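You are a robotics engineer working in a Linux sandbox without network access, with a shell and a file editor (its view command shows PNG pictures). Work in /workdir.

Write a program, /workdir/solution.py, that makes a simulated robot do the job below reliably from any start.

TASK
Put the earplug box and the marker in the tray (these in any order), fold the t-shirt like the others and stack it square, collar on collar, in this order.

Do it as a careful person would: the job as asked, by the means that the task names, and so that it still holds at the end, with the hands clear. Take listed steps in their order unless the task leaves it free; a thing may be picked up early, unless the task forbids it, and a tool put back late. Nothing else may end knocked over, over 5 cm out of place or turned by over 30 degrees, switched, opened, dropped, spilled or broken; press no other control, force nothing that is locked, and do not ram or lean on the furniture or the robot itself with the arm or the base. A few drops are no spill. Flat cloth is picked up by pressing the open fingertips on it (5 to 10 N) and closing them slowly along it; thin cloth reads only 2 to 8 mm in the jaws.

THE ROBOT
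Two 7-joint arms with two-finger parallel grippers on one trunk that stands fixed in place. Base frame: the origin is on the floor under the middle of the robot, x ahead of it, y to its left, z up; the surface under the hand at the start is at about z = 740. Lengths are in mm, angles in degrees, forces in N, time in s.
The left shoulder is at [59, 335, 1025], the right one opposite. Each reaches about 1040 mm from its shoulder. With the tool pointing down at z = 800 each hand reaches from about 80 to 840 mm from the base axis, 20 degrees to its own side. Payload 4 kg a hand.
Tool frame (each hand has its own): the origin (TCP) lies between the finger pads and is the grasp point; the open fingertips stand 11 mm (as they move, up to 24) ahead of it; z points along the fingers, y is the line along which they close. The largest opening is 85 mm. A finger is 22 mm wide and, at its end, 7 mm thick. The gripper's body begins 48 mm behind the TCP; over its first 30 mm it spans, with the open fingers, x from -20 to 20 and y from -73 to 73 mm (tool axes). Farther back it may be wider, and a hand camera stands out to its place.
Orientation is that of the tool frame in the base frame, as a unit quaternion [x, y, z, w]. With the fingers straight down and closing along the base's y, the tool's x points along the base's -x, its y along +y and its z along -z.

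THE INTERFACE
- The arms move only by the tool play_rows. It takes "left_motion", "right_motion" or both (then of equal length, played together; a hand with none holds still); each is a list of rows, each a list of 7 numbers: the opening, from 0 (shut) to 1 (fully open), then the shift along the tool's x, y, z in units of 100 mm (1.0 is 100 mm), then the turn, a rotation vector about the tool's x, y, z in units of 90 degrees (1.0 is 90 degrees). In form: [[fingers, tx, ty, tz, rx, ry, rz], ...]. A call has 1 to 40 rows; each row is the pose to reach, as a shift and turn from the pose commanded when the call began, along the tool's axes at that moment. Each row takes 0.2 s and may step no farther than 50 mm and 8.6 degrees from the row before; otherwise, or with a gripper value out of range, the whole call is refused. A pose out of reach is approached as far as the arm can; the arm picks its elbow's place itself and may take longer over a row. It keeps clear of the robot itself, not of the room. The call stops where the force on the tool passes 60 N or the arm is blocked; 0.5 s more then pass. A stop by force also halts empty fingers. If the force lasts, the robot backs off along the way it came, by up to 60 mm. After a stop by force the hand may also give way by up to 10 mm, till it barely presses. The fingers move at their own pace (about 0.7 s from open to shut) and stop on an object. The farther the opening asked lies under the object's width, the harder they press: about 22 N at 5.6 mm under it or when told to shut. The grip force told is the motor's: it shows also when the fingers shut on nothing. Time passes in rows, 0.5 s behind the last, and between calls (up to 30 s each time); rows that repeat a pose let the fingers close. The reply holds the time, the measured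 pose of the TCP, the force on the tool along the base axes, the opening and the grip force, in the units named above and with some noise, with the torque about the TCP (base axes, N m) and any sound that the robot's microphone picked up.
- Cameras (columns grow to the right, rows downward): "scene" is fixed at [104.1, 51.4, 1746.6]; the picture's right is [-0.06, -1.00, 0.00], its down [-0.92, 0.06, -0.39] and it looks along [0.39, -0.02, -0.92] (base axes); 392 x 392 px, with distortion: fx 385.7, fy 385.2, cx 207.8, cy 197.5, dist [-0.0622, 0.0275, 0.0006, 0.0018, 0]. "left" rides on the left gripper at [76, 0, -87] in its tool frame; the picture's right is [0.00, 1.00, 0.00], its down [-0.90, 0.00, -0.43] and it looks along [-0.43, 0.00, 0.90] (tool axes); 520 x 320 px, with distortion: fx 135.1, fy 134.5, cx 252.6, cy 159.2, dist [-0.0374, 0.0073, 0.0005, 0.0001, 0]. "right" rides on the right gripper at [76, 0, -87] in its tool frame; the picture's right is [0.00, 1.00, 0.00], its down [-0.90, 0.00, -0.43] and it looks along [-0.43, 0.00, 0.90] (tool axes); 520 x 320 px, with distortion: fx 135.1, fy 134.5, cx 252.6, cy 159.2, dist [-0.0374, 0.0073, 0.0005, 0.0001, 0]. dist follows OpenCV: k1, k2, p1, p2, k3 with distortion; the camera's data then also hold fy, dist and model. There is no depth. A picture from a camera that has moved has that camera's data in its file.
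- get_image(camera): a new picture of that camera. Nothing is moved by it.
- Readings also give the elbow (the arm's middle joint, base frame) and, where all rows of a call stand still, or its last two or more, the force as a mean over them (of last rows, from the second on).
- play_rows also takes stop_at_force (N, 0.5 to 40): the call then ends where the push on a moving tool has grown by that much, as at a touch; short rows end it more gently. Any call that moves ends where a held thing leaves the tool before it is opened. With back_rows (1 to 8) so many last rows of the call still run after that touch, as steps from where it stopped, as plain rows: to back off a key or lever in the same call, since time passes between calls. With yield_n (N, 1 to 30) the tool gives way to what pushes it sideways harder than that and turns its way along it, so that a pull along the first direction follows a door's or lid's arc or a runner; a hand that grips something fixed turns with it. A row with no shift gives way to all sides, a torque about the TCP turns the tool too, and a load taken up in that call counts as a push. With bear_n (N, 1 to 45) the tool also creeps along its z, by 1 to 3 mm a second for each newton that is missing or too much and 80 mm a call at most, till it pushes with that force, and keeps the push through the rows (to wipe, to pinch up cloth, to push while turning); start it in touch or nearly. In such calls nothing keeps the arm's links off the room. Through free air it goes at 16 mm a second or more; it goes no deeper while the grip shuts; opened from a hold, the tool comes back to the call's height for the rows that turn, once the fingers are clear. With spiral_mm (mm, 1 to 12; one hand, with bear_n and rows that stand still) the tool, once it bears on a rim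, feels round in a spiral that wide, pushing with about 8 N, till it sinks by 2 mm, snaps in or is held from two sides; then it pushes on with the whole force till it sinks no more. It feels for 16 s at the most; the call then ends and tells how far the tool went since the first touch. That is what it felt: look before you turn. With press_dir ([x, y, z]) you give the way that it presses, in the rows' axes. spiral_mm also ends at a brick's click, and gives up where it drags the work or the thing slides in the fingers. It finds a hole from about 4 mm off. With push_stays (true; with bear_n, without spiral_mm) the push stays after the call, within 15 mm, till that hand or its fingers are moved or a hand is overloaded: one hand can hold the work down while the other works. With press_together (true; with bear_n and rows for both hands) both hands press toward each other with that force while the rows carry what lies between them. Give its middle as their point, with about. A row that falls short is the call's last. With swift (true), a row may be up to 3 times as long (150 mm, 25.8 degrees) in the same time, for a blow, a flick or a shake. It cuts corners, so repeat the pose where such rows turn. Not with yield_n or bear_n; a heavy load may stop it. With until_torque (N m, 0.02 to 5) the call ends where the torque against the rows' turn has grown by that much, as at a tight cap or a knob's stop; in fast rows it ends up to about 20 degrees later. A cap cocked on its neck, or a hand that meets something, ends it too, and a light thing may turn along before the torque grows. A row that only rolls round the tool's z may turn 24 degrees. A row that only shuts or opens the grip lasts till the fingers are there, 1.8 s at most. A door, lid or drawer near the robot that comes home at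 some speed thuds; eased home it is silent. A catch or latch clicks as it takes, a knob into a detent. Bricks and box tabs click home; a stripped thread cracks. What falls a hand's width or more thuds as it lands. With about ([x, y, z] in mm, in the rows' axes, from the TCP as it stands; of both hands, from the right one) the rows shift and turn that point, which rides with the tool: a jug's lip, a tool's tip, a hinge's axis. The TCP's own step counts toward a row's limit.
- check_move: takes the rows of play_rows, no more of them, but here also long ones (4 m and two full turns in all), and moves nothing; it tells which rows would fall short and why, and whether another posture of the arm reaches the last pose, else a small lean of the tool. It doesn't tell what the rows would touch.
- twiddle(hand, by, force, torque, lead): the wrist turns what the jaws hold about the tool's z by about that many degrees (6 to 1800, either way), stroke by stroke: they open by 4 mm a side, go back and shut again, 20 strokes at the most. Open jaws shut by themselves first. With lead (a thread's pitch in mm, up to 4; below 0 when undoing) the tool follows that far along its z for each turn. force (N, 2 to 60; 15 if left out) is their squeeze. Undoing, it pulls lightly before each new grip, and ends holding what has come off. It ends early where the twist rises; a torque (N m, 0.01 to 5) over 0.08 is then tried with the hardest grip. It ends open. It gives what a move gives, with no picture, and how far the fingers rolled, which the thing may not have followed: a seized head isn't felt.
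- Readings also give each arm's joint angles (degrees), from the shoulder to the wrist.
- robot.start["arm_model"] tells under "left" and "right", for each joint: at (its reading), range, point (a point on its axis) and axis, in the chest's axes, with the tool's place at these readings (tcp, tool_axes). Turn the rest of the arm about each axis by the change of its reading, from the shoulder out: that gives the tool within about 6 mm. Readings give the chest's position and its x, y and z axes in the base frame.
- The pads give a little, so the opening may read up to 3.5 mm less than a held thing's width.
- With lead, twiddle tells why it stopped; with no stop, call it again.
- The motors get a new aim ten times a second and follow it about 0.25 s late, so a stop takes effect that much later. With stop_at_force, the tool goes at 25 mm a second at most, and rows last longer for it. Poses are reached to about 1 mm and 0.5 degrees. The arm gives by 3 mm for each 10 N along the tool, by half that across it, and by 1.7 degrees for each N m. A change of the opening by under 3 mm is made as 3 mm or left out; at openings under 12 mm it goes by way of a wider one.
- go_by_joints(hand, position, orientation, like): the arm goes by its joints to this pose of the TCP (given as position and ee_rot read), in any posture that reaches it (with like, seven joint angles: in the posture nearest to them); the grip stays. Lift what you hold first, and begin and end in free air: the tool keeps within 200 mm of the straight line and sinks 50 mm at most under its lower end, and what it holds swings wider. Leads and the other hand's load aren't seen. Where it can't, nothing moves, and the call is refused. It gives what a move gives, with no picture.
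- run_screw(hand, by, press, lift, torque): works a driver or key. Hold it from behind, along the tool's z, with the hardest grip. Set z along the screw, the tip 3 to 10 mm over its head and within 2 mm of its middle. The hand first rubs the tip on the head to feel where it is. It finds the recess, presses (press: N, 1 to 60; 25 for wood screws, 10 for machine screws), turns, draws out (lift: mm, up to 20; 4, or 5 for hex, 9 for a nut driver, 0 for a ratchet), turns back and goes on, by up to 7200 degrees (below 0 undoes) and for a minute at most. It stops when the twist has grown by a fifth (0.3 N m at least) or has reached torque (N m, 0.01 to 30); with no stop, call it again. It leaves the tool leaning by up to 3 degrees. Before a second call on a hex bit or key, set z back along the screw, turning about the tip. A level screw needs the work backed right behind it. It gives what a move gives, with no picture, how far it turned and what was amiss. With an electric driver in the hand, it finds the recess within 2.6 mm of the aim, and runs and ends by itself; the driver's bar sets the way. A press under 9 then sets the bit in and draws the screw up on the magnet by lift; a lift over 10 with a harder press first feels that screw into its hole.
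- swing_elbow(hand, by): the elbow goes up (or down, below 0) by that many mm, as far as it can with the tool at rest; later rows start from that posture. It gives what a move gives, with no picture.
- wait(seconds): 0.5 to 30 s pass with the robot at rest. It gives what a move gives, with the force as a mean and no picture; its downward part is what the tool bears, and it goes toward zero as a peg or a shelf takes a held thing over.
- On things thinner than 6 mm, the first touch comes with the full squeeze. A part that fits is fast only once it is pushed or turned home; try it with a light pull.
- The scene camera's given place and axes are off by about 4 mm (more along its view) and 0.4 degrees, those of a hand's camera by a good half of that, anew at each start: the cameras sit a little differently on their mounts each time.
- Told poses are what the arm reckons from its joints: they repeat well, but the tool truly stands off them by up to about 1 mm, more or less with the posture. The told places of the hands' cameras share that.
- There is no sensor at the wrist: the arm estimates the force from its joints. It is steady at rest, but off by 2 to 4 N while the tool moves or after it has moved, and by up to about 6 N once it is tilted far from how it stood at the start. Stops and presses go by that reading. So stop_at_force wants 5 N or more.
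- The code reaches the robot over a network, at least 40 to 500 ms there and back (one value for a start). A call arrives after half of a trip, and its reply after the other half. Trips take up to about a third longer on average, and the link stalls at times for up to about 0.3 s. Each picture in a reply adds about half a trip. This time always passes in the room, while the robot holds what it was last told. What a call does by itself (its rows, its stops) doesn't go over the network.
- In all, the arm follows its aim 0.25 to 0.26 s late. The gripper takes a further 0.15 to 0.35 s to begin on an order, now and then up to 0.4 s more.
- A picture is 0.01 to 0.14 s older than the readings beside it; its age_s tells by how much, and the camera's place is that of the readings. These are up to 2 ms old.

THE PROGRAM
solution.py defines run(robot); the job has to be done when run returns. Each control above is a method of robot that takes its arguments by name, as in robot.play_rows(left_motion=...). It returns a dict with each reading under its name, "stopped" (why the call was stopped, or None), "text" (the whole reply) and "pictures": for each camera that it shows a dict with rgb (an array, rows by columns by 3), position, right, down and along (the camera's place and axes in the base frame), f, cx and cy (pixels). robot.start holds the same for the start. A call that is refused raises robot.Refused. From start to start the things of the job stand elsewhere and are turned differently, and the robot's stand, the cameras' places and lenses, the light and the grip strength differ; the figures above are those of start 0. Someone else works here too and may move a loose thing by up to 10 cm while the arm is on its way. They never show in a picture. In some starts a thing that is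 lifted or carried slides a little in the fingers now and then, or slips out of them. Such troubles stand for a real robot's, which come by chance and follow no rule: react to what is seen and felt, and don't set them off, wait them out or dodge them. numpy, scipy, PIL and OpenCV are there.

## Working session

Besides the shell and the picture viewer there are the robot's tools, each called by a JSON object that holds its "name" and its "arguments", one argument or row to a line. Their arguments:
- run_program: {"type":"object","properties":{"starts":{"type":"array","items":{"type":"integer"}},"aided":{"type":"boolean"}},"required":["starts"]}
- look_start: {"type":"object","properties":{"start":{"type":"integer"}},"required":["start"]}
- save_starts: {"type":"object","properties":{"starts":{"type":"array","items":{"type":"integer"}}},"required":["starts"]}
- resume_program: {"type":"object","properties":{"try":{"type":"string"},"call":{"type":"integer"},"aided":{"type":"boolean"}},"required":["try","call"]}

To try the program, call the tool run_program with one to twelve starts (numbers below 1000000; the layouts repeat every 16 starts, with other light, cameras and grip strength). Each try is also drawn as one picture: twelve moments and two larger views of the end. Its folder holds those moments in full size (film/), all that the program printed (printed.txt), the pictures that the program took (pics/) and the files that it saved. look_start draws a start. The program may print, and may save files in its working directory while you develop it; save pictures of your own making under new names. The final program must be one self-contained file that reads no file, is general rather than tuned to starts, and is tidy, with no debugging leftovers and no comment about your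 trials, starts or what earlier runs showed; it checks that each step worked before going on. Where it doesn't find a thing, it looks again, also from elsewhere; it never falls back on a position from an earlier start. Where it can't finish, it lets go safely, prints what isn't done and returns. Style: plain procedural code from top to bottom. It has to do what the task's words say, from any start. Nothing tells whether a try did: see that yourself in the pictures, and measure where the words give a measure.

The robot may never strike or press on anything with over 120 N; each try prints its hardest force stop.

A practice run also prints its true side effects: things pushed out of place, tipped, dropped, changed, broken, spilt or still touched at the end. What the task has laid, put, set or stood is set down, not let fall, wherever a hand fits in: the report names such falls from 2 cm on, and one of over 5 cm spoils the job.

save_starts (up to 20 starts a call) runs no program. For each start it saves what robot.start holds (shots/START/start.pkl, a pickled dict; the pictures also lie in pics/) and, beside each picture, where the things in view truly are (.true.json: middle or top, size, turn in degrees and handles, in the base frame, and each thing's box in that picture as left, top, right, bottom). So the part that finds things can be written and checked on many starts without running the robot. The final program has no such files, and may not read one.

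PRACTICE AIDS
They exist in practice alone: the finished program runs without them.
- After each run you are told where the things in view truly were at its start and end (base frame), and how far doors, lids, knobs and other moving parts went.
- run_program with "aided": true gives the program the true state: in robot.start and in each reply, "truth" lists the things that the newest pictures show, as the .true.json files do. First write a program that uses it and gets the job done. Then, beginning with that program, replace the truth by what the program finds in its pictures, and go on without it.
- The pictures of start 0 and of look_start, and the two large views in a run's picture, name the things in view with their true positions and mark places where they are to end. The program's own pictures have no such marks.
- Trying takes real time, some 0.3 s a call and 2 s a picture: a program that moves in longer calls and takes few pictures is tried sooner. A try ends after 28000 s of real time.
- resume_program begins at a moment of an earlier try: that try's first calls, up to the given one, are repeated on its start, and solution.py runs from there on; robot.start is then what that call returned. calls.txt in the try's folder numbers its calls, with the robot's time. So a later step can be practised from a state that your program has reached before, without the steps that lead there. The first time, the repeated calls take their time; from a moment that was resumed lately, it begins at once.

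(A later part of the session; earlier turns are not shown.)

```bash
            move({"left": [changed(now("left"), z=spot[2] + CARRY), changed(spot, rise=CARRY)]}, step=35)
        raise


def fill_tray():
    """Puts the things in the tray. Returns the tray's pose and the names of those that are still not in it."""
    attempts = dict.fromkeys(GRIPS, 0)
    while True:
        poses, pictures = find_things()
        missing = [name for name in GRIPS if not in_tray(name, poses)]
        left_to_try = [name for name in missing if poses[name] is not None and attempts[name] < 6]
        if not left_to_try:
            return poses["tray"], missing
        name = min(left_to_try, key=lambda name: attempts[name] // 2)
        try:
            put_in_tray(name, poses, pictures, attempts[name])
        except Trouble as trouble:
            print(f"Trying again: {trouble}.")
            let_go()
        attempts[name] += 1


# ---------------------------------------------------------------- handling cloth

# How far inside and outside the edge the fingers come down, the cloth's thickness, the hand's greatest lean,
# and the least that the jaws read with all layers in them.
Pinch = namedtuple("Pinch", "bite outside thick steepest least")
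SLEEVE_PINCH, SIDE_PINCH = Pinch(34, 4, 3, 8, 1.8), Pinch(33, 4, 3, 0, 2.5)
HEM_PINCH, PACKET_PINCH = Pinch(34, 5, 5, 14, 3.5), Pinch(42, 10, 9, 20, 5.0)

# Where to pinch, in a garment's frame: the point on the edge, the heading into the cloth, the hand's head,
# and the edges that fix the point.
Hold = namedtuple("Hold", "pinch point inward head edges")


def survey(name, near, within, views=None):
    """The pose of a garment and the pictures of it, taken with the right hand from above it or above the views."""
    for aside in ((0, 0), (-40, 70), (60, -70)):
        pictures = []
        for xy in views or [near]:
            travel({"right": state(np.add(xy, aside), 1040, 99, opening=85)})
            pictures.append(look("right"))
        pose = locate(pictures, name, near, within)
        if pose is not None:
            return pose, pictures
        within += 100
    raise Trouble(f"the {name} was not found")


def between_sides(pictures, pose, low, high, z):
    """The pose moved onto the middle line between the cloth's long edges from low to high, and half the width."""
    left = edge(pictures, pose, (high, HALF), (low, HALF), z, 40)[::-1]
    right = edge(pictures, pose, (low, -HALF), (high, -HALF), z, 40)
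    a, b = (left + right) / 2
    turn = heading(b - a)
    return moved(pose, a - low * unit(turn), turn), (left - right)[:, 1].mean() / 2


def pinch_rows(hand, pose, hold, shift=(0, 0)):
    """States that shut the fingers on the cloth's edge: the inner finger stays on the cloth, while the outer one
    sweeps over the table toward it, the hand leaning more as they near each other."""
    bite, outside, thick, steepest, _ = hold.pinch
    point, inward, head = place(pose, hold.point + shift), unit(pose[2] + hold.inward), pose[2] + hold.head
    spot, along = point + bite * inward, wrap(heading(inward) + 90, from_shoulder(hand, point), 180)
    while steepest > 0 and np.linalg.norm(to_wrist(hand, state(spot, TABLE, head, steepest * inward))) < 256:
        steepest -= 1
    extra = in_reach(hand, state(spot, TABLE + thick, head, steepest * inward), along, 712)[4:6] - steepest * inward
    z = TABLE + thick + 11 * np.sin(np.radians(np.linalg.norm(extra)))
    openings, rows = np.r_[1, 1, np.linspace(1, 0, 8)[1:], 0, 0] * (bite + outside), []
    for opening, ordered in zip(openings, np.r_[openings[0], openings[2:], 0]):  # the fingers follow a row late
        tilt = min(steepest, np.degrees(np.arcsin(min(1, thick / (opening + 7)))))
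        s = state(spot, z, head, tilt * inward + extra, ordered)
        outward = rotation(s).apply([0, 1, 0])
        outward *= -np.sign(outward[:2] @ inward)
        drawn_back = max(0, opening - 13) ** 2 / 410  # the fingertips draw back as they open
        s[:3] += opening / 2 * outward + drawn_back * pointing(s)
        s[2] += max(0, opening * abs(outward[2]) + 7 * np.sin(np.radians(tilt)) - thick)
        rows.append(s)
    return rows


def shift_seen(hand, pose, hold):
    """How far the hold's edges lie from where they were expected, as the hand sees them from close by."""
    pictures, z = [look(hand)], TABLE + hold.pinch.thick
    try:
        lines = [edge(pictures, pose, a, b, z) for a, b in hold.edges]
    except Trouble:
        if likeness(pictures, "red", place(pose, [[hold.point + 30 * unit(hold.inward)]]), z).min() < 0:
            raise
        return np.zeros(2)
    normals = np.array([unit(heading(b - a) - 90) for a, b in lines])
    return np.linalg.lstsq(normals, [n @ (a - hold.point) for n, (a, _) in zip(normals, lines)], rcond=None)[0]


def caught(hand, pinch, first_try):
    """Whether the jaws hold the cloth; at the folded shirt's loose end, with no layer left lying beside them."""
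    if width(hand) < (pinch.least if first_try else 1.2):
        return False
    if hand == "right" and pinch == PACKET_PINCH:
        here = now(hand)
        beside = place(here[[0, 1, 3]], [[(12, -20), (17, -21), (22, -22)]])
        return likeness([look(hand)], "red", beside, TABLE + 5).mean() < 0.3
    return True


def take(pose, holds):
    """Pinches up the cloth at each hand's hold, trying again where that fails. Returns the hands' states."""
    held = {}
    for attempt in range(3):
        above = {hand: pinch_rows(hand, pose, hold)[0] for hand, hold in holds.items() if hand not in held}
        move({hand: [changed(s, -90 * pointing(s)[:2], -90 * pointing(s)[2])] for hand, s in above.items()})
        plans = {hand: pinch_rows(hand, pose, holds[hand], shift_seen(hand, pose, holds[hand])) for hand in above}
        move({hand: [changed(rows[0], rise=up) for up in (28, 12, 2)] for hand, rows in plans.items()})
        move(plans, tolerance=np.inf, bear_n=7)
        for hand, rows in plans.items():
            if np.linalg.norm(now(hand)[:2] - rows[-1][:2]) > 10:  # a finger is held by the table's edge
                move({hand: [changed(now(hand), rise=5)]}, tolerance=np.inf)
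            if caught(hand, holds[hand].pinch, attempt == 0):
                held[hand] = rows[-1]
        if len(held) == len(holds):
            return held
        move({hand: [changed(s, rise=1) for s in rows[-3:0:-2]] + [changed(rows[0], rise=30, opening=rows[0][6] + 6)]
              for hand, rows in plans.items() if hand not in held})
    raise Trouble("the fingers did not catch the cloth")


def carry(ways, step=35.0):
    move(ways, step)
    if any(width(hand) < 0.8 for hand in ways):
        raise Trouble("the cloth slipped out of the fingers")


def release(ends, way, stroke=40.0, opening=24.0, rise=0.0):
    """Opens the fingers and brushes the pinched edge out flat with them, that much higher, as they leave."""
    ends = {hand: changed(s, opening=opening) for hand, s in ends.items()}
    move({hand: [s] for hand, s in ends.items()})
    path = ([(10, rise)] if rise else []) + [(stroke, rise), (stroke + 10, 40), (stroke + 10, 100)]
    move({hand: [changed(s, shift * way, up) for shift, up in path] for hand, s in ends.items()}, step=25)


def arc(start, end, height):
    """States along a pointed arch from start to end, which keeps a flap slack as it is folded over."""
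    states = []
    for angle in np.linspace(0, np.pi, 19)[1:]:
        radius = (abs(np.cos(angle)) ** 1.5 + np.sin(angle) ** 1.5) ** (-1 / 1.5)
        part = (1 - radius * np.cos(angle)) / 2
        states.append(changed(start + part * (end - start), rise=height * radius * np.sin(angle)))
    return states


# ---------------------------------------------------------------- folding

FOLDING_PLACE = (420, -35)  # both hands reach the whole shirt when its middle line passes here
SHORT = 55.0  # how far short of the neck the hem is laid
HEM_SHIFT = 8.0  # and how far to the left, since the layers shift the other way when the shirt is turned over


def fold_line(along):
    return np.interp(along, (0, NECK), (WAIST, HALF))


def side_holds(side):
    """The holds at the sleeve's outer corner and at the side of the hem, for the left (1) or right (-1) side."""
    def mirrored(*points):
        return (np.array(points) * (1, side))[::side]

    cuff, top = CUFF_LOW - CUFF_TOP, SHOULDER_TIP - CUFF_TOP
    sleeve_edges = [mirrored(CUFF_TOP + 0.5 * top, CUFF_TOP + 0.05 * top),
                    mirrored(CUFF_TOP + 0.04 * cuff, CUFF_TOP + 0.5 * cuff)]
    return (Hold(SLEEVE_PINCH, CUFF_TOP * (1, side), -side * 101, -side * 11, sleeve_edges),
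            Hold(SIDE_PINCH, np.array([20, side * HEM]), -side * 90, 0, [mirrored((90, HEM), (8, HEM))]))


def fold_left_side(tray):
    """Draws the shirt by its left side toward the folding place, and folds that side in. Returns its new pose."""
    pose, _ = survey("flat shirt", (350, -250), 300, [(660, -400), (610, -100)])
    if abs(pose[2]) > 35:
        raise Trouble("the t-shirt lies at too great an angle for the arms")
    u, v = axes(pose)
    slack, forward = 17, 14  # the sleeve's slack is taken up first; the hem is drawn in from the table's edge
    wanted = local(pose, FOLDING_PLACE)[1] + slack
    room = local(pose, place(tray, MODELS["tray"].outline))[:, 1].min() - HEM + 25
    drag = max(min(wanted, room), wanted - 45, 20)
    sleeve, hem = side_holds(1)
    travel({"left": state(place(pose, (380, 400)), 900, 10, opening=40),
            "right": state(place(pose, (80, 120)), 900, 9, opening=40)})
    ways = {}
    for hand, s in take(pose, {"left": sleeve, "right": hem}).items():
        along, across = local(pose, s[:2])
        flap = across - fold_line(along)
        landing = place(pose, (along + forward, across - 2 * flap + drag))
        if hand == "left":
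            end, height = in_reach(hand, state(landing + 6 * v, TABLE + 20, pose[2] - 20), span=705), 0.6 * flap
        else:
            end, height = state(landing + 4 * v, TABLE + 12, pose[2]), 0.8 * flap
        far = changed(s, (drag - 15) * v + forward * u, z=TABLE + 55, lean=0.6 * s[4:6])
        drawn = [changed(s + f * (far - s), z=np.interp(f, (0, 0.4), (s[2], far[2]))) for f in np.linspace(0.1, 1, 10)]
        over = arc(changed(far, 15 * v, z=s[2]), end, height)
        ways[hand] = drawn + [changed(p, z=max(p[2], far[2])) for p in over[2:9]] + over[9:]
    carry(ways, 45)
    release({hand: way[-1] for hand, way in ways.items()}, -v)
    park_left()
    return moved(pose, (0, drag - slack))


def fold_right_side(near):
    """Folds the right side in, at the right distance from the left fold. Returns the shirt's pose."""
    views = [place(near, (340, -40)), place(near, (340, -230))]
    pose, pictures = survey("shirt with one side folded", near[:2], 150, views)
    v = axes(pose)[1]
    left_edge = edge(pictures, pose, (640, HALF), (30, WAIST), TABLE + 8, 40)[::-1]
    sleeve, hem = side_holds(-1)
    travel({"right": state((620, -620), 920, -20, (15, -10), 40),
            "left": state(place(pose, (90, 0)), 900, 0, opening=40)})
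    leaning = changed(take(pose, {"left": hem})["left"], 4 * v, z=TABLE + 20, lean=-30 * v)  # clear of the right arm
    carry({"left": [changed(now("left"), z=TABLE + 16), leaning]})
    move({"right": [state(place(pose, sleeve.point), 900, pose[2], opening=40)]})
    ways = {}
    for hand, s in {"left": leaning, **take(pose, {"right": sleeve})}.items():
        along, across = local(pose, s[:2])
        fold = np.clip(np.interp(along, *left_edge.T) - fold_line(along), -8, 8) - fold_line(along)
        flap = fold - across
        landing = place(pose, (along + 3, fold + flap))
        if hand == "right":
            end = in_reach(hand, state(landing - 6 * v, TABLE + 22, pose[2] + 20), span=705)
            ways[hand] = arc(s, end, 0.6 * flap)
        else:
            ways[hand] = arc(s, state(landing, TABLE + 16, pose[2], -30 * v), 0.83 * flap)
    carry(ways, 45)
    release({"right": ways["right"][-1]}, v)
    move({"right": [state((640, -430), 950, 20, opening=85)]})
    upright = changed(ways["left"][-1], z=TABLE + 12, lean=(0, 0))
    move({"left": [upright]})
    release({"left": upright}, v)
    park_left()
    return pose


def fold_in_half(near):
    """Lifts the hem, draws the shirt nearer by it and lays it down short of the neck. Returns the shirt's middle."""
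    pose, pictures = survey("shirt with both sides folded", near[:2], 150, [place(near, (340, -10))])
    pose, _ = between_sides(pictures, pose, 30, 640, TABLE + 8)
    u, v = axes(pose)
    left = edge(pictures, pose, (200, WAIST), (10, WAIST), TABLE + 8)[1, 1]
    right = edge(pictures, pose, (10, -WAIST), (200, -WAIST), TABLE + 8)[0, 1]
    holds, outward = {}, {"left": v, "right": -v}
    for hand, across in (("left", left - 26), ("right", right + 26)):
        hem = (0, across + 18), (0, max(across - 50, right + 4))
        holds[hand] = Hold(HEM_PINCH, np.array([0, across]), 0, -90, [hem])
    travel({hand: state(place(pose, hold.point + (20, 0)), 880, pose[2] - 90, -8 * outward[hand], 40)
            for hand, hold in holds.items()})
    taut = {hand: changed(s, 10 * outward[hand], lean=-8 * outward[hand]) for hand, s in take(pose, holds).items()}
    carry({hand: [changed(s, -back * u, up) for back, up in ((20, 60), (60, 200), (100, 280))]
           for hand, s in taut.items()})

    pictures, drawn = [look("right")], moved(pose, (-229, 0))
    neck = edge(pictures, drawn, (NECK + 3, -45), (NECK + 3, 45), TABLE + 3, 70)[:, 0].mean() - 3
    drawn, _ = between_sides(pictures, drawn, neck - 240, neck - 30, TABLE + 8)
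    u, middle, ways = axes(drawn)[0], (taut["left"][:2] + taut["right"][:2]) / 2, {}
    for hand, s in taut.items():
        landing = place(drawn, (neck - SHORT - HEM_PINCH.bite, (s[:2] - middle) @ v + HEM_SHIFT))
        end = state(landing, TABLE + 18, drawn[2] - 90, s[4:6] / 2)
        ways[hand] = [changed(end, -back * u, z=TABLE + up)
                      for back, up in ((300, 280), (170, 210), (60, 100), (15, 45), (0, 18))]
    carry(ways)
    release({hand: way[-1] for hand, way in ways.items()}, u, stroke=50)
    park_left()
    return place(drawn, (neck - 165, 0))


# ---------------------------------------------------------------- stacking

STACKING_X = (572, 605)  # both hands reach over the pile best when its middle is this far ahead
OVERHANG = 30.0  # how far beyond the pile the hanging shirt is carried before it is laid back over it
LAST = 106.0  # how far left of the pile's middle the fingers come down with the shirt's edge
BRUSH = 6.0  # and how much higher they brush it out, so as not to drag the top layer along


def push_pile(pose, goal):
    """Slides the pile to the goal pose with the right hand's two open fingers against its side."""
    along, across = local(pose, goal[:2])
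    side = -np.sign(across)  # 1 for a push on the left side, which leans in under the laid shirt's edge
    states = []
    for p in np.linspace(pose, goal, int(np.hypot(along, across) / 15) + 2):
        v = axes(p)[1]
        spot = place(p, (-145 * along / abs(across), side * 150 - 3))  # in line with the pile's middle
        s, tilt = state(spot, TABLE + 7, p[2] + side * 91 - 1, -20 * (side > 0) * v, 85), 0
        for _ in range(3):  # the lean that reach demands moves the fingers' point of touch
            tip = changed(s, (side * (11 / np.cos(tilt) - 7) - 35 * np.tan(tilt) * (side < 0)) * v)
            tip = in_reach("right", tip, p[2] - 77 if side < 0 else None, 712)
            tilt = np.radians(np.linalg.norm(tip[4:6]))
        uneven = 46 * abs(rotation(tip).apply([0, 1, 0])[2])
        states.append(changed(tip, z=TABLE + 5 + 11 * np.sin(tilt) - 12 * np.cos(tilt) + uneven))
    start = changed(states[0], (32 if side > 0 else -14) * axes(pose)[1])
    travel({"right": changed(start, z=PILE_TOP + 60)})
    move({"right": [changed(start, z=PILE_TOP + 20)]}, step=20)
    if move({"right": [start]}, stop_at_force=10):
        move({"right": states}, step=16)
        back = changed(states[-1], side * 25 * axes(goal)[1])
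        move({"right": [back, changed(back, z=880)]})
    else:
        move({"right": [changed(now("right"), z=880)]})


def slide_pile(name, pose, goal, offset=(0.0, 0.0), turn=0.0):
    """Slides the pile sideways in stages, looking after each, till it is at the goal. Returns its pose.
    The pile lies at that offset and turn from the named shape."""
    for _ in range(7):
        along, across = local(pose, goal[:2])
        if -20 < across < 14:
            return pose
        if across > 280:
            aim = moved(pose, (0, 110))
        else:
            way = np.array([np.clip(along, -0.3 * abs(across), 0.3 * abs(across)), across])  # or the fingers slip
            aim = moved(pose, way * (1 - 90 / abs(across) if abs(across) > 160 else 1), goal[2] - pose[2])
        push_pile(pose, aim)
        pose = moved(survey(name, aim[:2], 150)[0], offset, turn)
    raise Trouble("the pile did not slide as it should")


def bring_pile(home, packet):
    """Slides the pile up beside the folded shirt. Returns its pose."""
    corners = local(home, place(packet, [(-185, -HALF), (155, -HALF)]))
    beside = moved(home, (0, corners[:, 1].min() - 41 - PILE_HALF))
    return slide_pile("pile", home, moved(beside, (max(np.clip(beside[0], *STACKING_X) - beside[0], -55), 0)))


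def turn_onto_pile(near, pile):
    """Lifts the folded shirt by its right edge, lets it hang and lays it on the pile the other side up."""
    packet, pictures = survey("folded shirt", near[:2], 150)
    packet, half = between_sides(pictures, packet, -160, 130, TABLE + 12)
    fold = edge(pictures, packet, (-185, 120), (-185, -120), TABLE + 12, 40)[:, 0].mean()
    collar = edge(pictures, packet, (168, -45), (168, 45), TABLE + 3, 40)[:, 0].mean() + 17
    u, v = axes(packet)
    holds = {hand: Hold(PACKET_PINCH, np.array([at, -half]), 90, 0, [((at - 20, -half), (at + ahead, -half))])
             for hand, at, ahead in (("left", fold + 32, 70), ("right", collar - 95, 40))}
    travel({"left": state(place(packet, (holds["left"].point[0], 0)), 850, packet[2], opening=50),
            "right": state((660, -500), 920, packet[2], opening=50)})
    leaning = changed(take(packet, {"left": holds["left"]})["left"], 3 * v, z=TABLE + 20, lean=-15 * v)
    carry({"left": [changed(now("left"), z=TABLE + 20), leaning]})
    move({"right": [state(place(packet, holds["right"].point), 900, packet[2], opening=50)]})
    starts = {"left": leaning, **take(packet, {"right": holds["right"]})}

    # Each waypoint is a place across (from the start, then from the pile's middle), a height, and each hand's tilt.
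    length, first = 2 * half - PACKET_PINCH.bite, 5 - PILE_HALF - OVERHANG
    hanging = PILE_TOP + length
    lifting = [(15, TABLE + 60, 18, 0), (60, TABLE + 0.8 * length, 24, 10), (50, hanging + 45, 30, 15)]
    crossing = [(first, hanging + 45, 76, 25), (first, hanging, 76, 25)]
    laying = [(first + 55, hanging - 20, 76, 25), ((first + LAST) / 2, PILE_TOP + length / 2 + 15, 55, 15),
              (LAST - 35, PILE_TOP + 40, 30, 5), (LAST, PILE_TOP + 12, 30, 5)]
    for waypoints in (lifting, crossing, laying):
        ways = {hand: [] for hand in HANDS}
        for across, z, *tilts in waypoints:
            for hand, tilt, apart in zip(HANDS, tilts, (-3, 3)):
                if waypoints is lifting:
                    xy, head = starts[hand][:2] + apart * u + across * v, packet[2]
                else:
                    along = holds[hand].point[0] + apart - (fold + collar) / 2 + 11
                    xy, head = place(pile, (along, across - apart)), pile[2]
                toward = pile[2] - 80 if hand == "left" else from_shoulder(hand, xy)
                ways[hand].append(state(xy, z, head, tilt * unit(toward)))
        carry(ways, 30)

    v = axes(pile)[1]
    release({"right": ways["right"][-1]}, v, stroke=70, opening=32, rise=BRUSH)
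    move({"right": [state((680, -620), 950, 0, opening=85)]})
    upright = changed(ways["left"][-1], lean=(0, 0))
    move({"left": [upright]})
    release({"left": upright}, v, stroke=70, opening=32, rise=BRUSH)
    park_left()


def lettering(pictures, pose, z):
    """The middle of the lettering on a folded shirt's front, in the pose's frame, or None if none shows."""
    grid = np.dstack(np.meshgrid(np.arange(-130.0, 101, 2), np.arange(-100.0, 101, 2)))
    pale = likeness(pictures, "red", place(pose, grid), z) < 0
    return grid[pale].mean(axis=0) if pale.mean() > 0.02 else None


def lies_square(pictures, pile, mark):
    """Whether the laid shirt keeps to the pile's edges and shows its lettering where the one under it has it."""
    sides = np.array([((140, PILE_HALF), (-160, PILE_HALF)), ((-186, 120), (-186, -120)),
                      ((-160, -PILE_HALF), (140, -PILE_HALF)), ((164, -40), (164, 40))])
    try:
        off = max(abs(edge(pictures, pile, *side, PILE_TOP + 12) - side).max() for side in sides)
    except Trouble:
        return False
    own = lettering(pictures, pile, PILE_TOP + 30)
    return off < 25 and (mark is None or (own is not None and abs(own - mark).max() < 25))


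# ---------------------------------------------------------------- the job

def with_retries(step, *arguments):
    """Does a step, which begins with a look at the cloth; after trouble it lets go and begins again."""
    for _ in range(2):
        try:
            return step(*arguments)
        except Trouble as trouble:
            print(f"Trying again: {trouble}.")
            let_go()
            move({"right": [state((620, -500), 980, 40, opening=85)]})
            park_left()
    return step(*arguments)


def do_job(undone):
    """Does the steps in their order, keeping the list of what isn't done up to date."""
    move({"right": [state((520, -480), 1030, 130, opening=85)]})
    tray, missing = fill_tray()
    undone[:1] = [f"the {name} is not in the tray" for name in missing]
    if missing:
        return

    park_left()
    pose = with_retries(fold_left_side, tray)
    pose = with_retries(fold_right_side, pose)
    packet, _ = survey("folded shirt", with_retries(fold_in_half, pose), 150)
    undone.remove("the t-shirt is not folded")

    home, pictures = survey("pile", (650, -700), 250, [(600, -640)])
    mark = lettering(pictures, home, PILE_TOP)
    undone.append("the pile is not back in its place")
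    pile = bring_pile(home, packet)
    with_retries(turn_onto_pile, packet, pile)
    stack, pictures = survey("pile with the shirt", pile[:2], 150)
    if lies_square(pictures, pile, mark):
        undone.remove("the t-shirt is not square on the pile")

    slide_pile("pile with the shirt", pile, moved(home, (0, -6)), local(stack, pile[:2]), pile[2] - stack[2])
    undone.remove("the pile is not back in its place")


def run(robot):
    S.update(robot=robot, last=robot.start, opening={hand: robot.start[hand + "_gripper_width"] for hand in HANDS})
    undone = ["the earplug box and the marker are not in the tray", "the t-shirt is not folded",
              "the t-shirt is not square on the pile"]
    try:
        do_job(undone)
    except Trouble as trouble:
        print(f"Stopped: {trouble}.")
        try:
            let_go()
        except Trouble as further:
            print(f"While letting go: {further}.")
    print("Not done: " + "; ".join(undone) + "." if undone else "Done.")
EOF
awk 'length>120 {print FILENAME": "FNR": "length}' fin/final.py; python3 -m pyflakes fin/final.py 2>&1 | head; wc fin/final.py
```

```text
fin/final.py: 383: 121
fin/final.py: 384: 121
python3.13: No module named pyflakes
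  948  6384 46915 fin/final.py
```

```bash
cd /workdir; ls; ls dev fin runs; wc -l fin/final.py; sed -n 1,330p fin/final.py
```

```text
dev
fin
pics
runs
shots
solution.py
start0
dev:
build.sh
corn.py
e1.py
e2.py
e3.py
e4.py
e5.py
e6.py
e7.py
fake.py
folds2.py
frame.py
grid.py
half2.py
kin.py
lib0.py
lib1.py
lib2.py
p_cloth.py
p_dev.py
p_head.py
p_move.py
p_see.py
p_things.py
show.py
summ.sh
t1.py
v1.py
v2.py
v3.py
v_dry.py
vis.py

fin:
final.py

runs:
002_start1
003_start1
004_start0
004_start1
005_start1
005_start10
005_start3
005_start4
005_start5
005_start7
005_start8
005_start9
006_start1
006_start10
006_start3
006_start4
006_start5
006_start7
006_start8
006_start9
007_start1
007_start10
007_start11
007_start12
007_start3
007_start4
007_start5
007_start7
007_start8
007_start9
008_start1
008_start3
009_start1
009_start10
009_start12
009_start3
009_start4
009_start5
009_start7
009_start8
009_start9
011_start0
011_start11
011_start12
011_start13
011_start14
011_start15
011_start2
011_start4
011_start6
011_start8
012_start1
012_start17
012_start33
012_start49
012_start65
012_start81
013_start1
013_start17
013_start33
013_start65
014_start1
014_start10
014_start11
014_start12
014_start13
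014_start14
014_start3
014_start4
014_start5
014_start7
014_start8
014_start9
016_start200
016_start201
016_start202
016_start203
016_start204
016_start205
016_start206
016_start207
016_start208
016_start210
016_start211
016_start214
018_start300
018_start301
018_start302
018_start303
018_start304
018_start305
018_start306
018_start307
018_start308
018_start309
018_start310
018_start311
020_start320
020_start321
020_start322
020_start323
020_start324
020_start325
020_start326
020_start327
020_start328
020_start329
020_start330
020_start331
022_start332
022_start333
022_start334
022_start335
022_start336
022_start337
022_start338
022_start339
022_start340
022_start341
022_start342
022_start343
948 fin/final.py
"""Puts the earplug box and the marker in the tray, then folds the t-shirt and stacks it on the pile.

The t-shirt lies front down. Its sides are folded in and its hem is folded up; then both hands turn it over onto the
pile. As the pile lies beyond the left hand's reach, it is slid nearer for this and afterwards slid back.

Lengths are in mm and angles in degrees, in the base frame. A pose is (x, y, heading). In a garment's own frame,
u runs from the hem toward the collar and v to the left.
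"""
from collections import namedtuple

import cv2
import numpy as np
from scipy.optimize import minimize
from scipy.spatial.transform import Rotation as Rot

HANDS = ("left", "right")
SHOULDER = {"left": np.array([59.0, 335.0, 1025.0]), "right": np.array([59.0, -335.0, 1025.0])}
UPPER_ARM, FOREARM = 420.8, 314.4
TIP = 23.0  # the shut fingertips stand this far ahead of the TCP
WRIST = 309.5 + TIP  # and this far ahead of the wrist's centre
TABLE = 740.0
PILE_TOP = TABLE + 39
PILE_HALF = 143.0  # half the width of the folded shirts

HEM, NECK = 249.0, 680.0  # half the hem's width, and from the hem to the neck
HALF, WAIST = 158.0, 140.0  # half the width between the side folds, at the shoulders and at the hem
CUFF_LOW, CUFF_TOP, SHOULDER_TIP = np.array([(397.0, 298.0), (535.0, 385.0), (648.0, 212.0)])
OPEN_SIDE = [(0, HEM), (420, HEM), CUFF_LOW, CUFF_TOP, SHOULDER_TIP, (700, 75), (NECK, 30)]
FOLDED_SIDE = [(0, WAIST), (673, HALF), (700, 75), (NECK, 30)]
PACKET_SIDE = [(-185, HALF), (158, HALF), (185, 75), (165, 30)]
PILE_SIDE = [(-179, 138), (146, 138), (168, 78), (152, 35)]
STACK_SIDE = [(-182, PILE_HALF), (153, PILE_HALF), (180, 75), (160, 30)]

S = {}  # the robot, its last reply and the openings last asked for


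class Trouble(Exception):
    """A step did not work out."""


# ---------------------------------------------------------------- geometry

def unit(angle):
    return np.array([np.cos(np.radians(angle)), np.sin(np.radians(angle))])


def heading(vector):
    return float(np.degrees(np.arctan2(vector[1], vector[0])))


def wrap(angle, centre, period=360.0):
    return (angle - centre + period / 2) % period - period / 2 + centre


def axes(pose):
    return np.array([unit(pose[2]), unit(pose[2] + 90)])


def place(pose, points):
    """Points given as (u, v) in the frame of the pose, in the base frame."""
    return np.asarray(pose[:2]) + np.asarray(points) @ axes(pose)


def local(pose, points):
    """Points given in the base frame, as (u, v) in the frame of the pose."""
    return (np.asarray(points) - pose[:2]) @ axes(pose).T


def moved(pose, shift, turn=0.0):
    return np.r_[place(pose, shift), pose[2] + turn]


def rectangle(length, breadth):
    return np.array([(-1, -1), (1, -1), (1, 1), (-1, 1)]) * (length / 2, breadth / 2)


def garment(left, right):
    return np.array([(u, -v) for u, v in right] + [(u, v) for u, v in left[::-1]], float)


# ---------------------------------------------------------------- seeing

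Model = namedtuple("Model", "colour outline low high")  # the outline reaches from the height low to the height high
MODELS = {
    "earplug box": Model("pink", rectangle(55, 40), TABLE, TABLE + 22),
    "marker": Model("bright", rectangle(120, 15), TABLE + 7, TABLE + 11),
    "tray": Model("blue", rectangle(160, 110), TABLE + 26, TABLE + 30),
    "flat shirt": Model("red", garment(OPEN_SIDE, OPEN_SIDE), TABLE + 2, TABLE + 2),
    "shirt with one side folded": Model("red", garment(FOLDED_SIDE, OPEN_SIDE), TABLE + 3, TABLE + 3),
    "shirt with both sides folded": Model("red", garment(FOLDED_SIDE, FOLDED_SIDE), TABLE + 6, TABLE + 6),
    "folded shirt": Model("red", garment(PACKET_SIDE, PACKET_SIDE), TABLE + 12, TABLE + 12),
    "pile": Model("red", garment(PILE_SIDE, PILE_SIDE), TABLE + 30, TABLE + 30),
    "pile with the shirt": Model("red", garment(STACK_SIDE, STACK_SIDE), TABLE + 45, TABLE + 45),
}


def look(hand):
    picture = S["robot"].get_image(camera=hand)["pictures"][hand]
    return dict(picture, opening=width(hand))


def colours_at(picture, points, z):
    """The picture's colours at a grid of (x, y) points of height z, and which of these points it shows."""
    rays = np.dstack([points, np.full(points.shape[:2], z)]) - picture["position"]
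    depth = rays @ picture["along"]
    x, y = rays @ picture["right"] / np.maximum(depth, 1), rays @ picture["down"] / np.maximum(depth, 1)
    k1, k2, p1, p2, k3 = picture["dist"]
    r2 = x * x + y * y
    gain = 1 + r2 * (k1 + r2 * (k2 + r2 * k3))
    column = picture["cx"] + picture["f"] * (x * gain + 2 * p1 * x * y + p2 * (r2 + 2 * x * x))
    row = picture["cy"] + picture["fy"] * (y * gain + p1 * (r2 + 2 * y * y) + 2 * p2 * x * y)
    rows, columns = picture["rgb"].shape[:2]
    in_view = (depth > 1) & (r2 < 6) & (column > 0) & (column < columns - 1) & (row > 0) & (row < rows - 1)
    aside, below = abs(column - picture["cx"]) - 0.56 * picture["opening"], row - picture["cy"]
    off_the_fingers = (below < 9 + 0.65 * np.maximum(aside - 24, 0)) | ((aside < -9) & (below < 75))
    shown = in_view & off_the_fingers
    image = cv2.GaussianBlur(picture["rgb"].astype(np.float32), (0, 0), 0.6)
    column, row = (np.where(shown, a, 0).astype(np.float32) for a in (column, row))
    return cv2.remap(image, column, row, cv2.INTER_LINEAR), shown


def likeness(pictures, colour, points, z):
    """How like the colour the grid's points look, from -1 to 1, and 0 where no picture shows them."""
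    total = np.zeros(points.shape[:2], np.float32)
    for picture in pictures:
        rgb, shown = colours_at(picture, points, z)
        r, g, b = cv2.split(rgb)
        if colour == "red":
            margin = np.minimum(0.72 * r - g, 1.22 * g + 6 - b) / (0.1 * r + 3)
        elif colour == "pink":
            pale = 0.3 * (255 - g) + 8
            margin = np.minimum(r - g - np.minimum(0.16 * r, pale), b - g - np.minimum(0.19 * g, pale)) / (0.06 * r + 3)
        elif colour == "blue":
            margin = np.minimum(0.66 * b - r, 0.88 * b - g) / (0.1 * b + 3)
        else:
            around = cv2.medianBlur(g.astype(np.uint8), 41).astype(np.float32)
            margin = np.minimum(g - np.minimum(1.35 * around + 8, 225), np.minimum(g - 0.76 * r, 1.25 * r - b)) / 15
        total += np.clip(margin, -1, 1) * shown
    return np.clip(total, -1, 1)


def filled(shape, polygon, grow=0):
    mask = cv2.fillPoly(np.zeros(shape, np.uint8), [np.round(polygon).astype(np.int32)], 1)
    return cv2.dilate(mask, cv2.getStructuringElement(cv2.MORPH_ELLIPSE, (2 * grow + 1, 2 * grow + 1))) > 0


def without_holes(view, convex):
    """A likeness map with the insides of its blobs filled, so that print and shadows don't count against them."""
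    blobs = cv2.findContours((view > 0).astype(np.uint8), cv2.RETR_EXTERNAL, cv2.CHAIN_APPROX_NONE)[0]
    if convex:
        blobs = [cv2.convexHull(blob) for blob in blobs]
    solid = cv2.erode(cv2.drawContours(np.zeros(view.shape, np.uint8), blobs, -1, 1, -1), np.ones((3, 3)))
    return np.where(solid > 0, abs(np.sign(view)), view)


def best_guesses(view, allowed, outline, turns):
    """The three best poses, in pixels, for the outline among the allowed places of a likeness map."""
    radius, guesses = int(np.linalg.norm(outline, axis=1).max()) + 5, []
    for turn in turns:
        polygon = place((radius, radius, turn), outline)
        inside, wider = (filled((2 * radius + 1, 2 * radius + 1), polygon, grow) for grow in (0, 4))
        rim = wider & ~inside
        score = cv2.filter2D(view, -1, inside / inside.sum() - 0.5 * rim / rim.sum(), borderType=cv2.BORDER_CONSTANT)
        score[~allowed] = -9
        row, column = np.unravel_index(score.argmax(), score.shape)
        guesses.append((score[row, column], column, row, turn))
    return np.array(sorted(guesses)[-3:])[:, 1:]


def locate(pictures, name, near, within):
    """The pose of the named thing, if the pictures show it within that distance of near; else None."""
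    colour, outline, low, high = MODELS[name]
    cloth = colour == "red"
    step, coarse, turns = (3.0, 4, range(-60, 61, 5)) if cloth else (1.5, 2, range(-90, 90, 10))
    z, eye = (low + high) / 2, pictures[0]["position"]
    extent = within + np.linalg.norm(outline, axis=1).max() + 60
    offsets = np.dstack(np.meshgrid(*[np.arange(-extent, extent, step)] * 2))
    origin = near + offsets[0, 0]
    view = without_holes(likeness(pictures, colour, near + offsets, z), convex=not cloth)
    sums = np.cumsum(view, axis=1) - view / 2

    def silhouette(pose):
        points = place(pose, outline)
        if high > low:
            scales = [(eye[2] - z) / (eye[2] - level) for level in (low, high)]
            points = np.vstack([eye[:2] + (points - eye[:2]) * scale for scale in scales])
            points = cv2.convexHull(points.astype(np.float32), clockwise=False)[:, 0]
        return (points - origin) / step

    def misfit(pose):
        """Minus the likeness inside the silhouette, summed along its boundary."""
        corners = silhouette(pose)
        sides = np.roll(corners, -1, axis=0) - corners
        samples = (corners[:, None] + sides[:, None] * np.linspace(0.01, 0.99, 50)[:, None]).astype(np.float32)
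        values = cv2.remap(sums, samples, None, cv2.INTER_LINEAR, borderMode=cv2.BORDER_REPLICATE)
        return -values.mean(axis=1) @ sides[:, 1]

    cell = step * coarse
    allowed = np.linalg.norm(offsets[::coarse, ::coarse], axis=2) <= within
    best, best_match = None, 0.85 if cloth else 0.55
    for guess in best_guesses(cv2.blur(view, (coarse, coarse))[::coarse, ::coarse], allowed, outline / cell, turns):
        simplex = np.r_[origin + cell * guess[:2], guess[2]] + np.vstack([np.zeros(3), np.diag([cell, cell, 4])])
        options = dict(initial_simplex=simplex, xatol=0.1, fatol=0.1)
        pose = minimize(misfit, simplex[0], method="Nelder-Mead", options=options).x
        inside, wider = (filled(view.shape, silhouette(pose), grow) for grow in (0, 10))
        either = (inside & (view != 0)) | (wider & (view > 0))
        match = (inside & (view > 0)).sum() / max(either.sum(), 0.6 * inside.sum(), 1)
        if match > best_match:
            best, best_match = pose, match
    return best


def edge(pictures, pose, a, b, z, reach=30):
    """The two ends of the cloth's edge near the line from a to b, in the pose's frame. The cloth lies on its left."""
    a, b = np.array([a, b], float)
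    out = unit(heading(b - a) - 90)
    along, across = np.linspace(0, 1, 21), np.arange(-reach - 5.0, reach + 6.0)
    red = likeness(pictures, "red", place(pose, a + along[:, None, None] * (b - a) + across[:, None] * out), z)
    found = []
    for part, profile in zip(along, red):
        steps = [i for i in range(5, len(across) - 6) if profile[i - 4:i + 1].min() > 0 > profile[i + 1:i + 6].max()]
        if steps:
            i = min(steps, key=lambda i: abs(across[i]))
            found.append((part, across[i] + profile[i] / (profile[i] - profile[i + 1])))
    if len(found) < 7:
        raise Trouble("an edge of the cloth is not where it should be")
    part, offset = np.array(found).T
    i, j = np.triu_indices(len(part), 3)
    slope = np.median((offset[j] - offset[i]) / (part[j] - part[i]))
    start = np.median(offset - slope * part)
    return np.array([a + start * out, b + (start + slope) * out])


# ---------------------------------------------------------------- moving

def state(xy, z, head, lean=(0.0, 0.0), opening=0.0):
    """A hand's state: where its shut fingertips are, the heading of its camera's side, its lean and its opening.
    The lean is the angle of the fingers from straight down, as a vector that points their way."""
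    return np.array([xy[0], xy[1], z, head, lean[0], lean[1], opening], float)


def changed(s, shift=(0.0, 0.0), rise=0.0, z=None, lean=None, opening=None):
    return state(s[:2] + shift, s[2] + rise if z is None else z, s[3], s[4:6] if lean is None else lean,
                 s[6] if opening is None else opening)


def swing(lean):
    return Rot.from_rotvec(np.radians([lean[1], -lean[0], 0.0]))


def rotation(s):
    return swing(s[4:6]) * Rot.from_euler("z", s[3], degrees=True) * Rot.from_quat([1, 0, 0, 0])


def pointing(s):
    return rotation(s).apply([0, 0, 1])


def to_wrist(hand, s):
    """The vector from the shoulder to the wrist's centre."""
    return s[:3] - WRIST * pointing(s) - SHOULDER[hand]


def from_shoulder(hand, xy):
    return heading(xy - SHOULDER[hand][:2])


def now(hand):
    turn = Rot.from_quat(S["last"][hand + "_ee_rot"])
    z = turn.apply([0, 0, 1])
    lean = np.degrees(np.arccos(np.clip(-z[2], -1, 1))) * unit(heading(z))
    head = heading((swing(lean).inv() * turn).apply([1, 0, 0]))
    tip = S["last"][hand + "_position"] + TIP * z
    return state(tip, tip[2], wrap(head, -50 if hand == "left" else 50), lean, S["opening"][hand])


def width(hand):
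    return S["last"][hand + "_gripper_width"]


def in_reach(hand, s, toward=None, span=724.0):
    """The state, leaned (away from the shoulder, or toward a heading) just enough for the wrist to lie within span
    of the shoulder and not to bend too far."""
    s = np.array(s, float)
    way = unit(from_shoulder(hand, s[:2]) if toward is None else toward)
    while np.linalg.norm(s[4:6]) < 90:
        arm = to_wrist(hand, s)
        length = np.linalg.norm(arm)
        if length <= span:
            arm /= length
            down = arm[2] * arm - [0, 0, 1]
            cosine = min(1.0, (FOREARM ** 2 + length ** 2 - UPPER_ARM ** 2) / (2 * FOREARM * length))
            forearm = cosine * arm + np.sqrt(1 - cosine ** 2) * down / np.linalg.norm(down)
            if forearm @ pointing(s) > np.cos(np.radians(102)):
                break
        s[4:6] += 0.5 * way
    return s


def in_steps(ways, step):
    """The hands' lists of states, filled in so that the hands pass them together and no step is too long."""
    last, rows = {hand: now(hand) for hand in ways}, {hand: [] for hand in ways}
    for k in range(max(len(way) for way in ways.values())):
        goal = {hand: way[min(k, len(way) - 1)] for hand, way in ways.items()}
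        count = 1
        for hand in ways:
            change = goal[hand] - last[hand]
            roll, tilt = abs(change[3]), np.linalg.norm(change[4:6])
            turn = np.hypot(roll, tilt) + 0.3 * min(roll, tilt)
            count = max(count, int(np.ceil(np.linalg.norm(change[:3]) / step)), int(np.ceil(turn / 8.2)))
        for hand in ways:
            rows[hand] += list(np.linspace(last[hand], goal[hand], count + 1)[1:])
        last = goal
    return rows


def as_row(hand, s):
    back = Rot.from_quat(S["last"][hand + "_ee_rot"]).inv()
    shift = back.apply(s[:3] - TIP * pointing(s) - S["last"][hand + "_position"])
    return np.r_[np.clip(s[6] / 85, 0, 1), shift / 100, (back * rotation(s)).as_rotvec() / (np.pi / 2)].tolist()


def move(ways, step=45.0, tolerance=20.0, **options):
    """Takes each hand through its list of states. True if they got there, False after a touch that was asked for."""
    rows = in_steps({hand: [in_reach(hand, s) for s in way] for hand, way in in_steps(ways, step).items()}, 46.0)
    for first in range(0, max(len(way) for way in rows.values()), 40):
        parts = {hand: way[first:first + 40] for hand, way in rows.items()}
        motions = {hand + "_motion": [as_row(hand, s) for s in part] for hand, part in parts.items()}
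        try:
            S["last"] = S["robot"].play_rows(**motions, **options)
```

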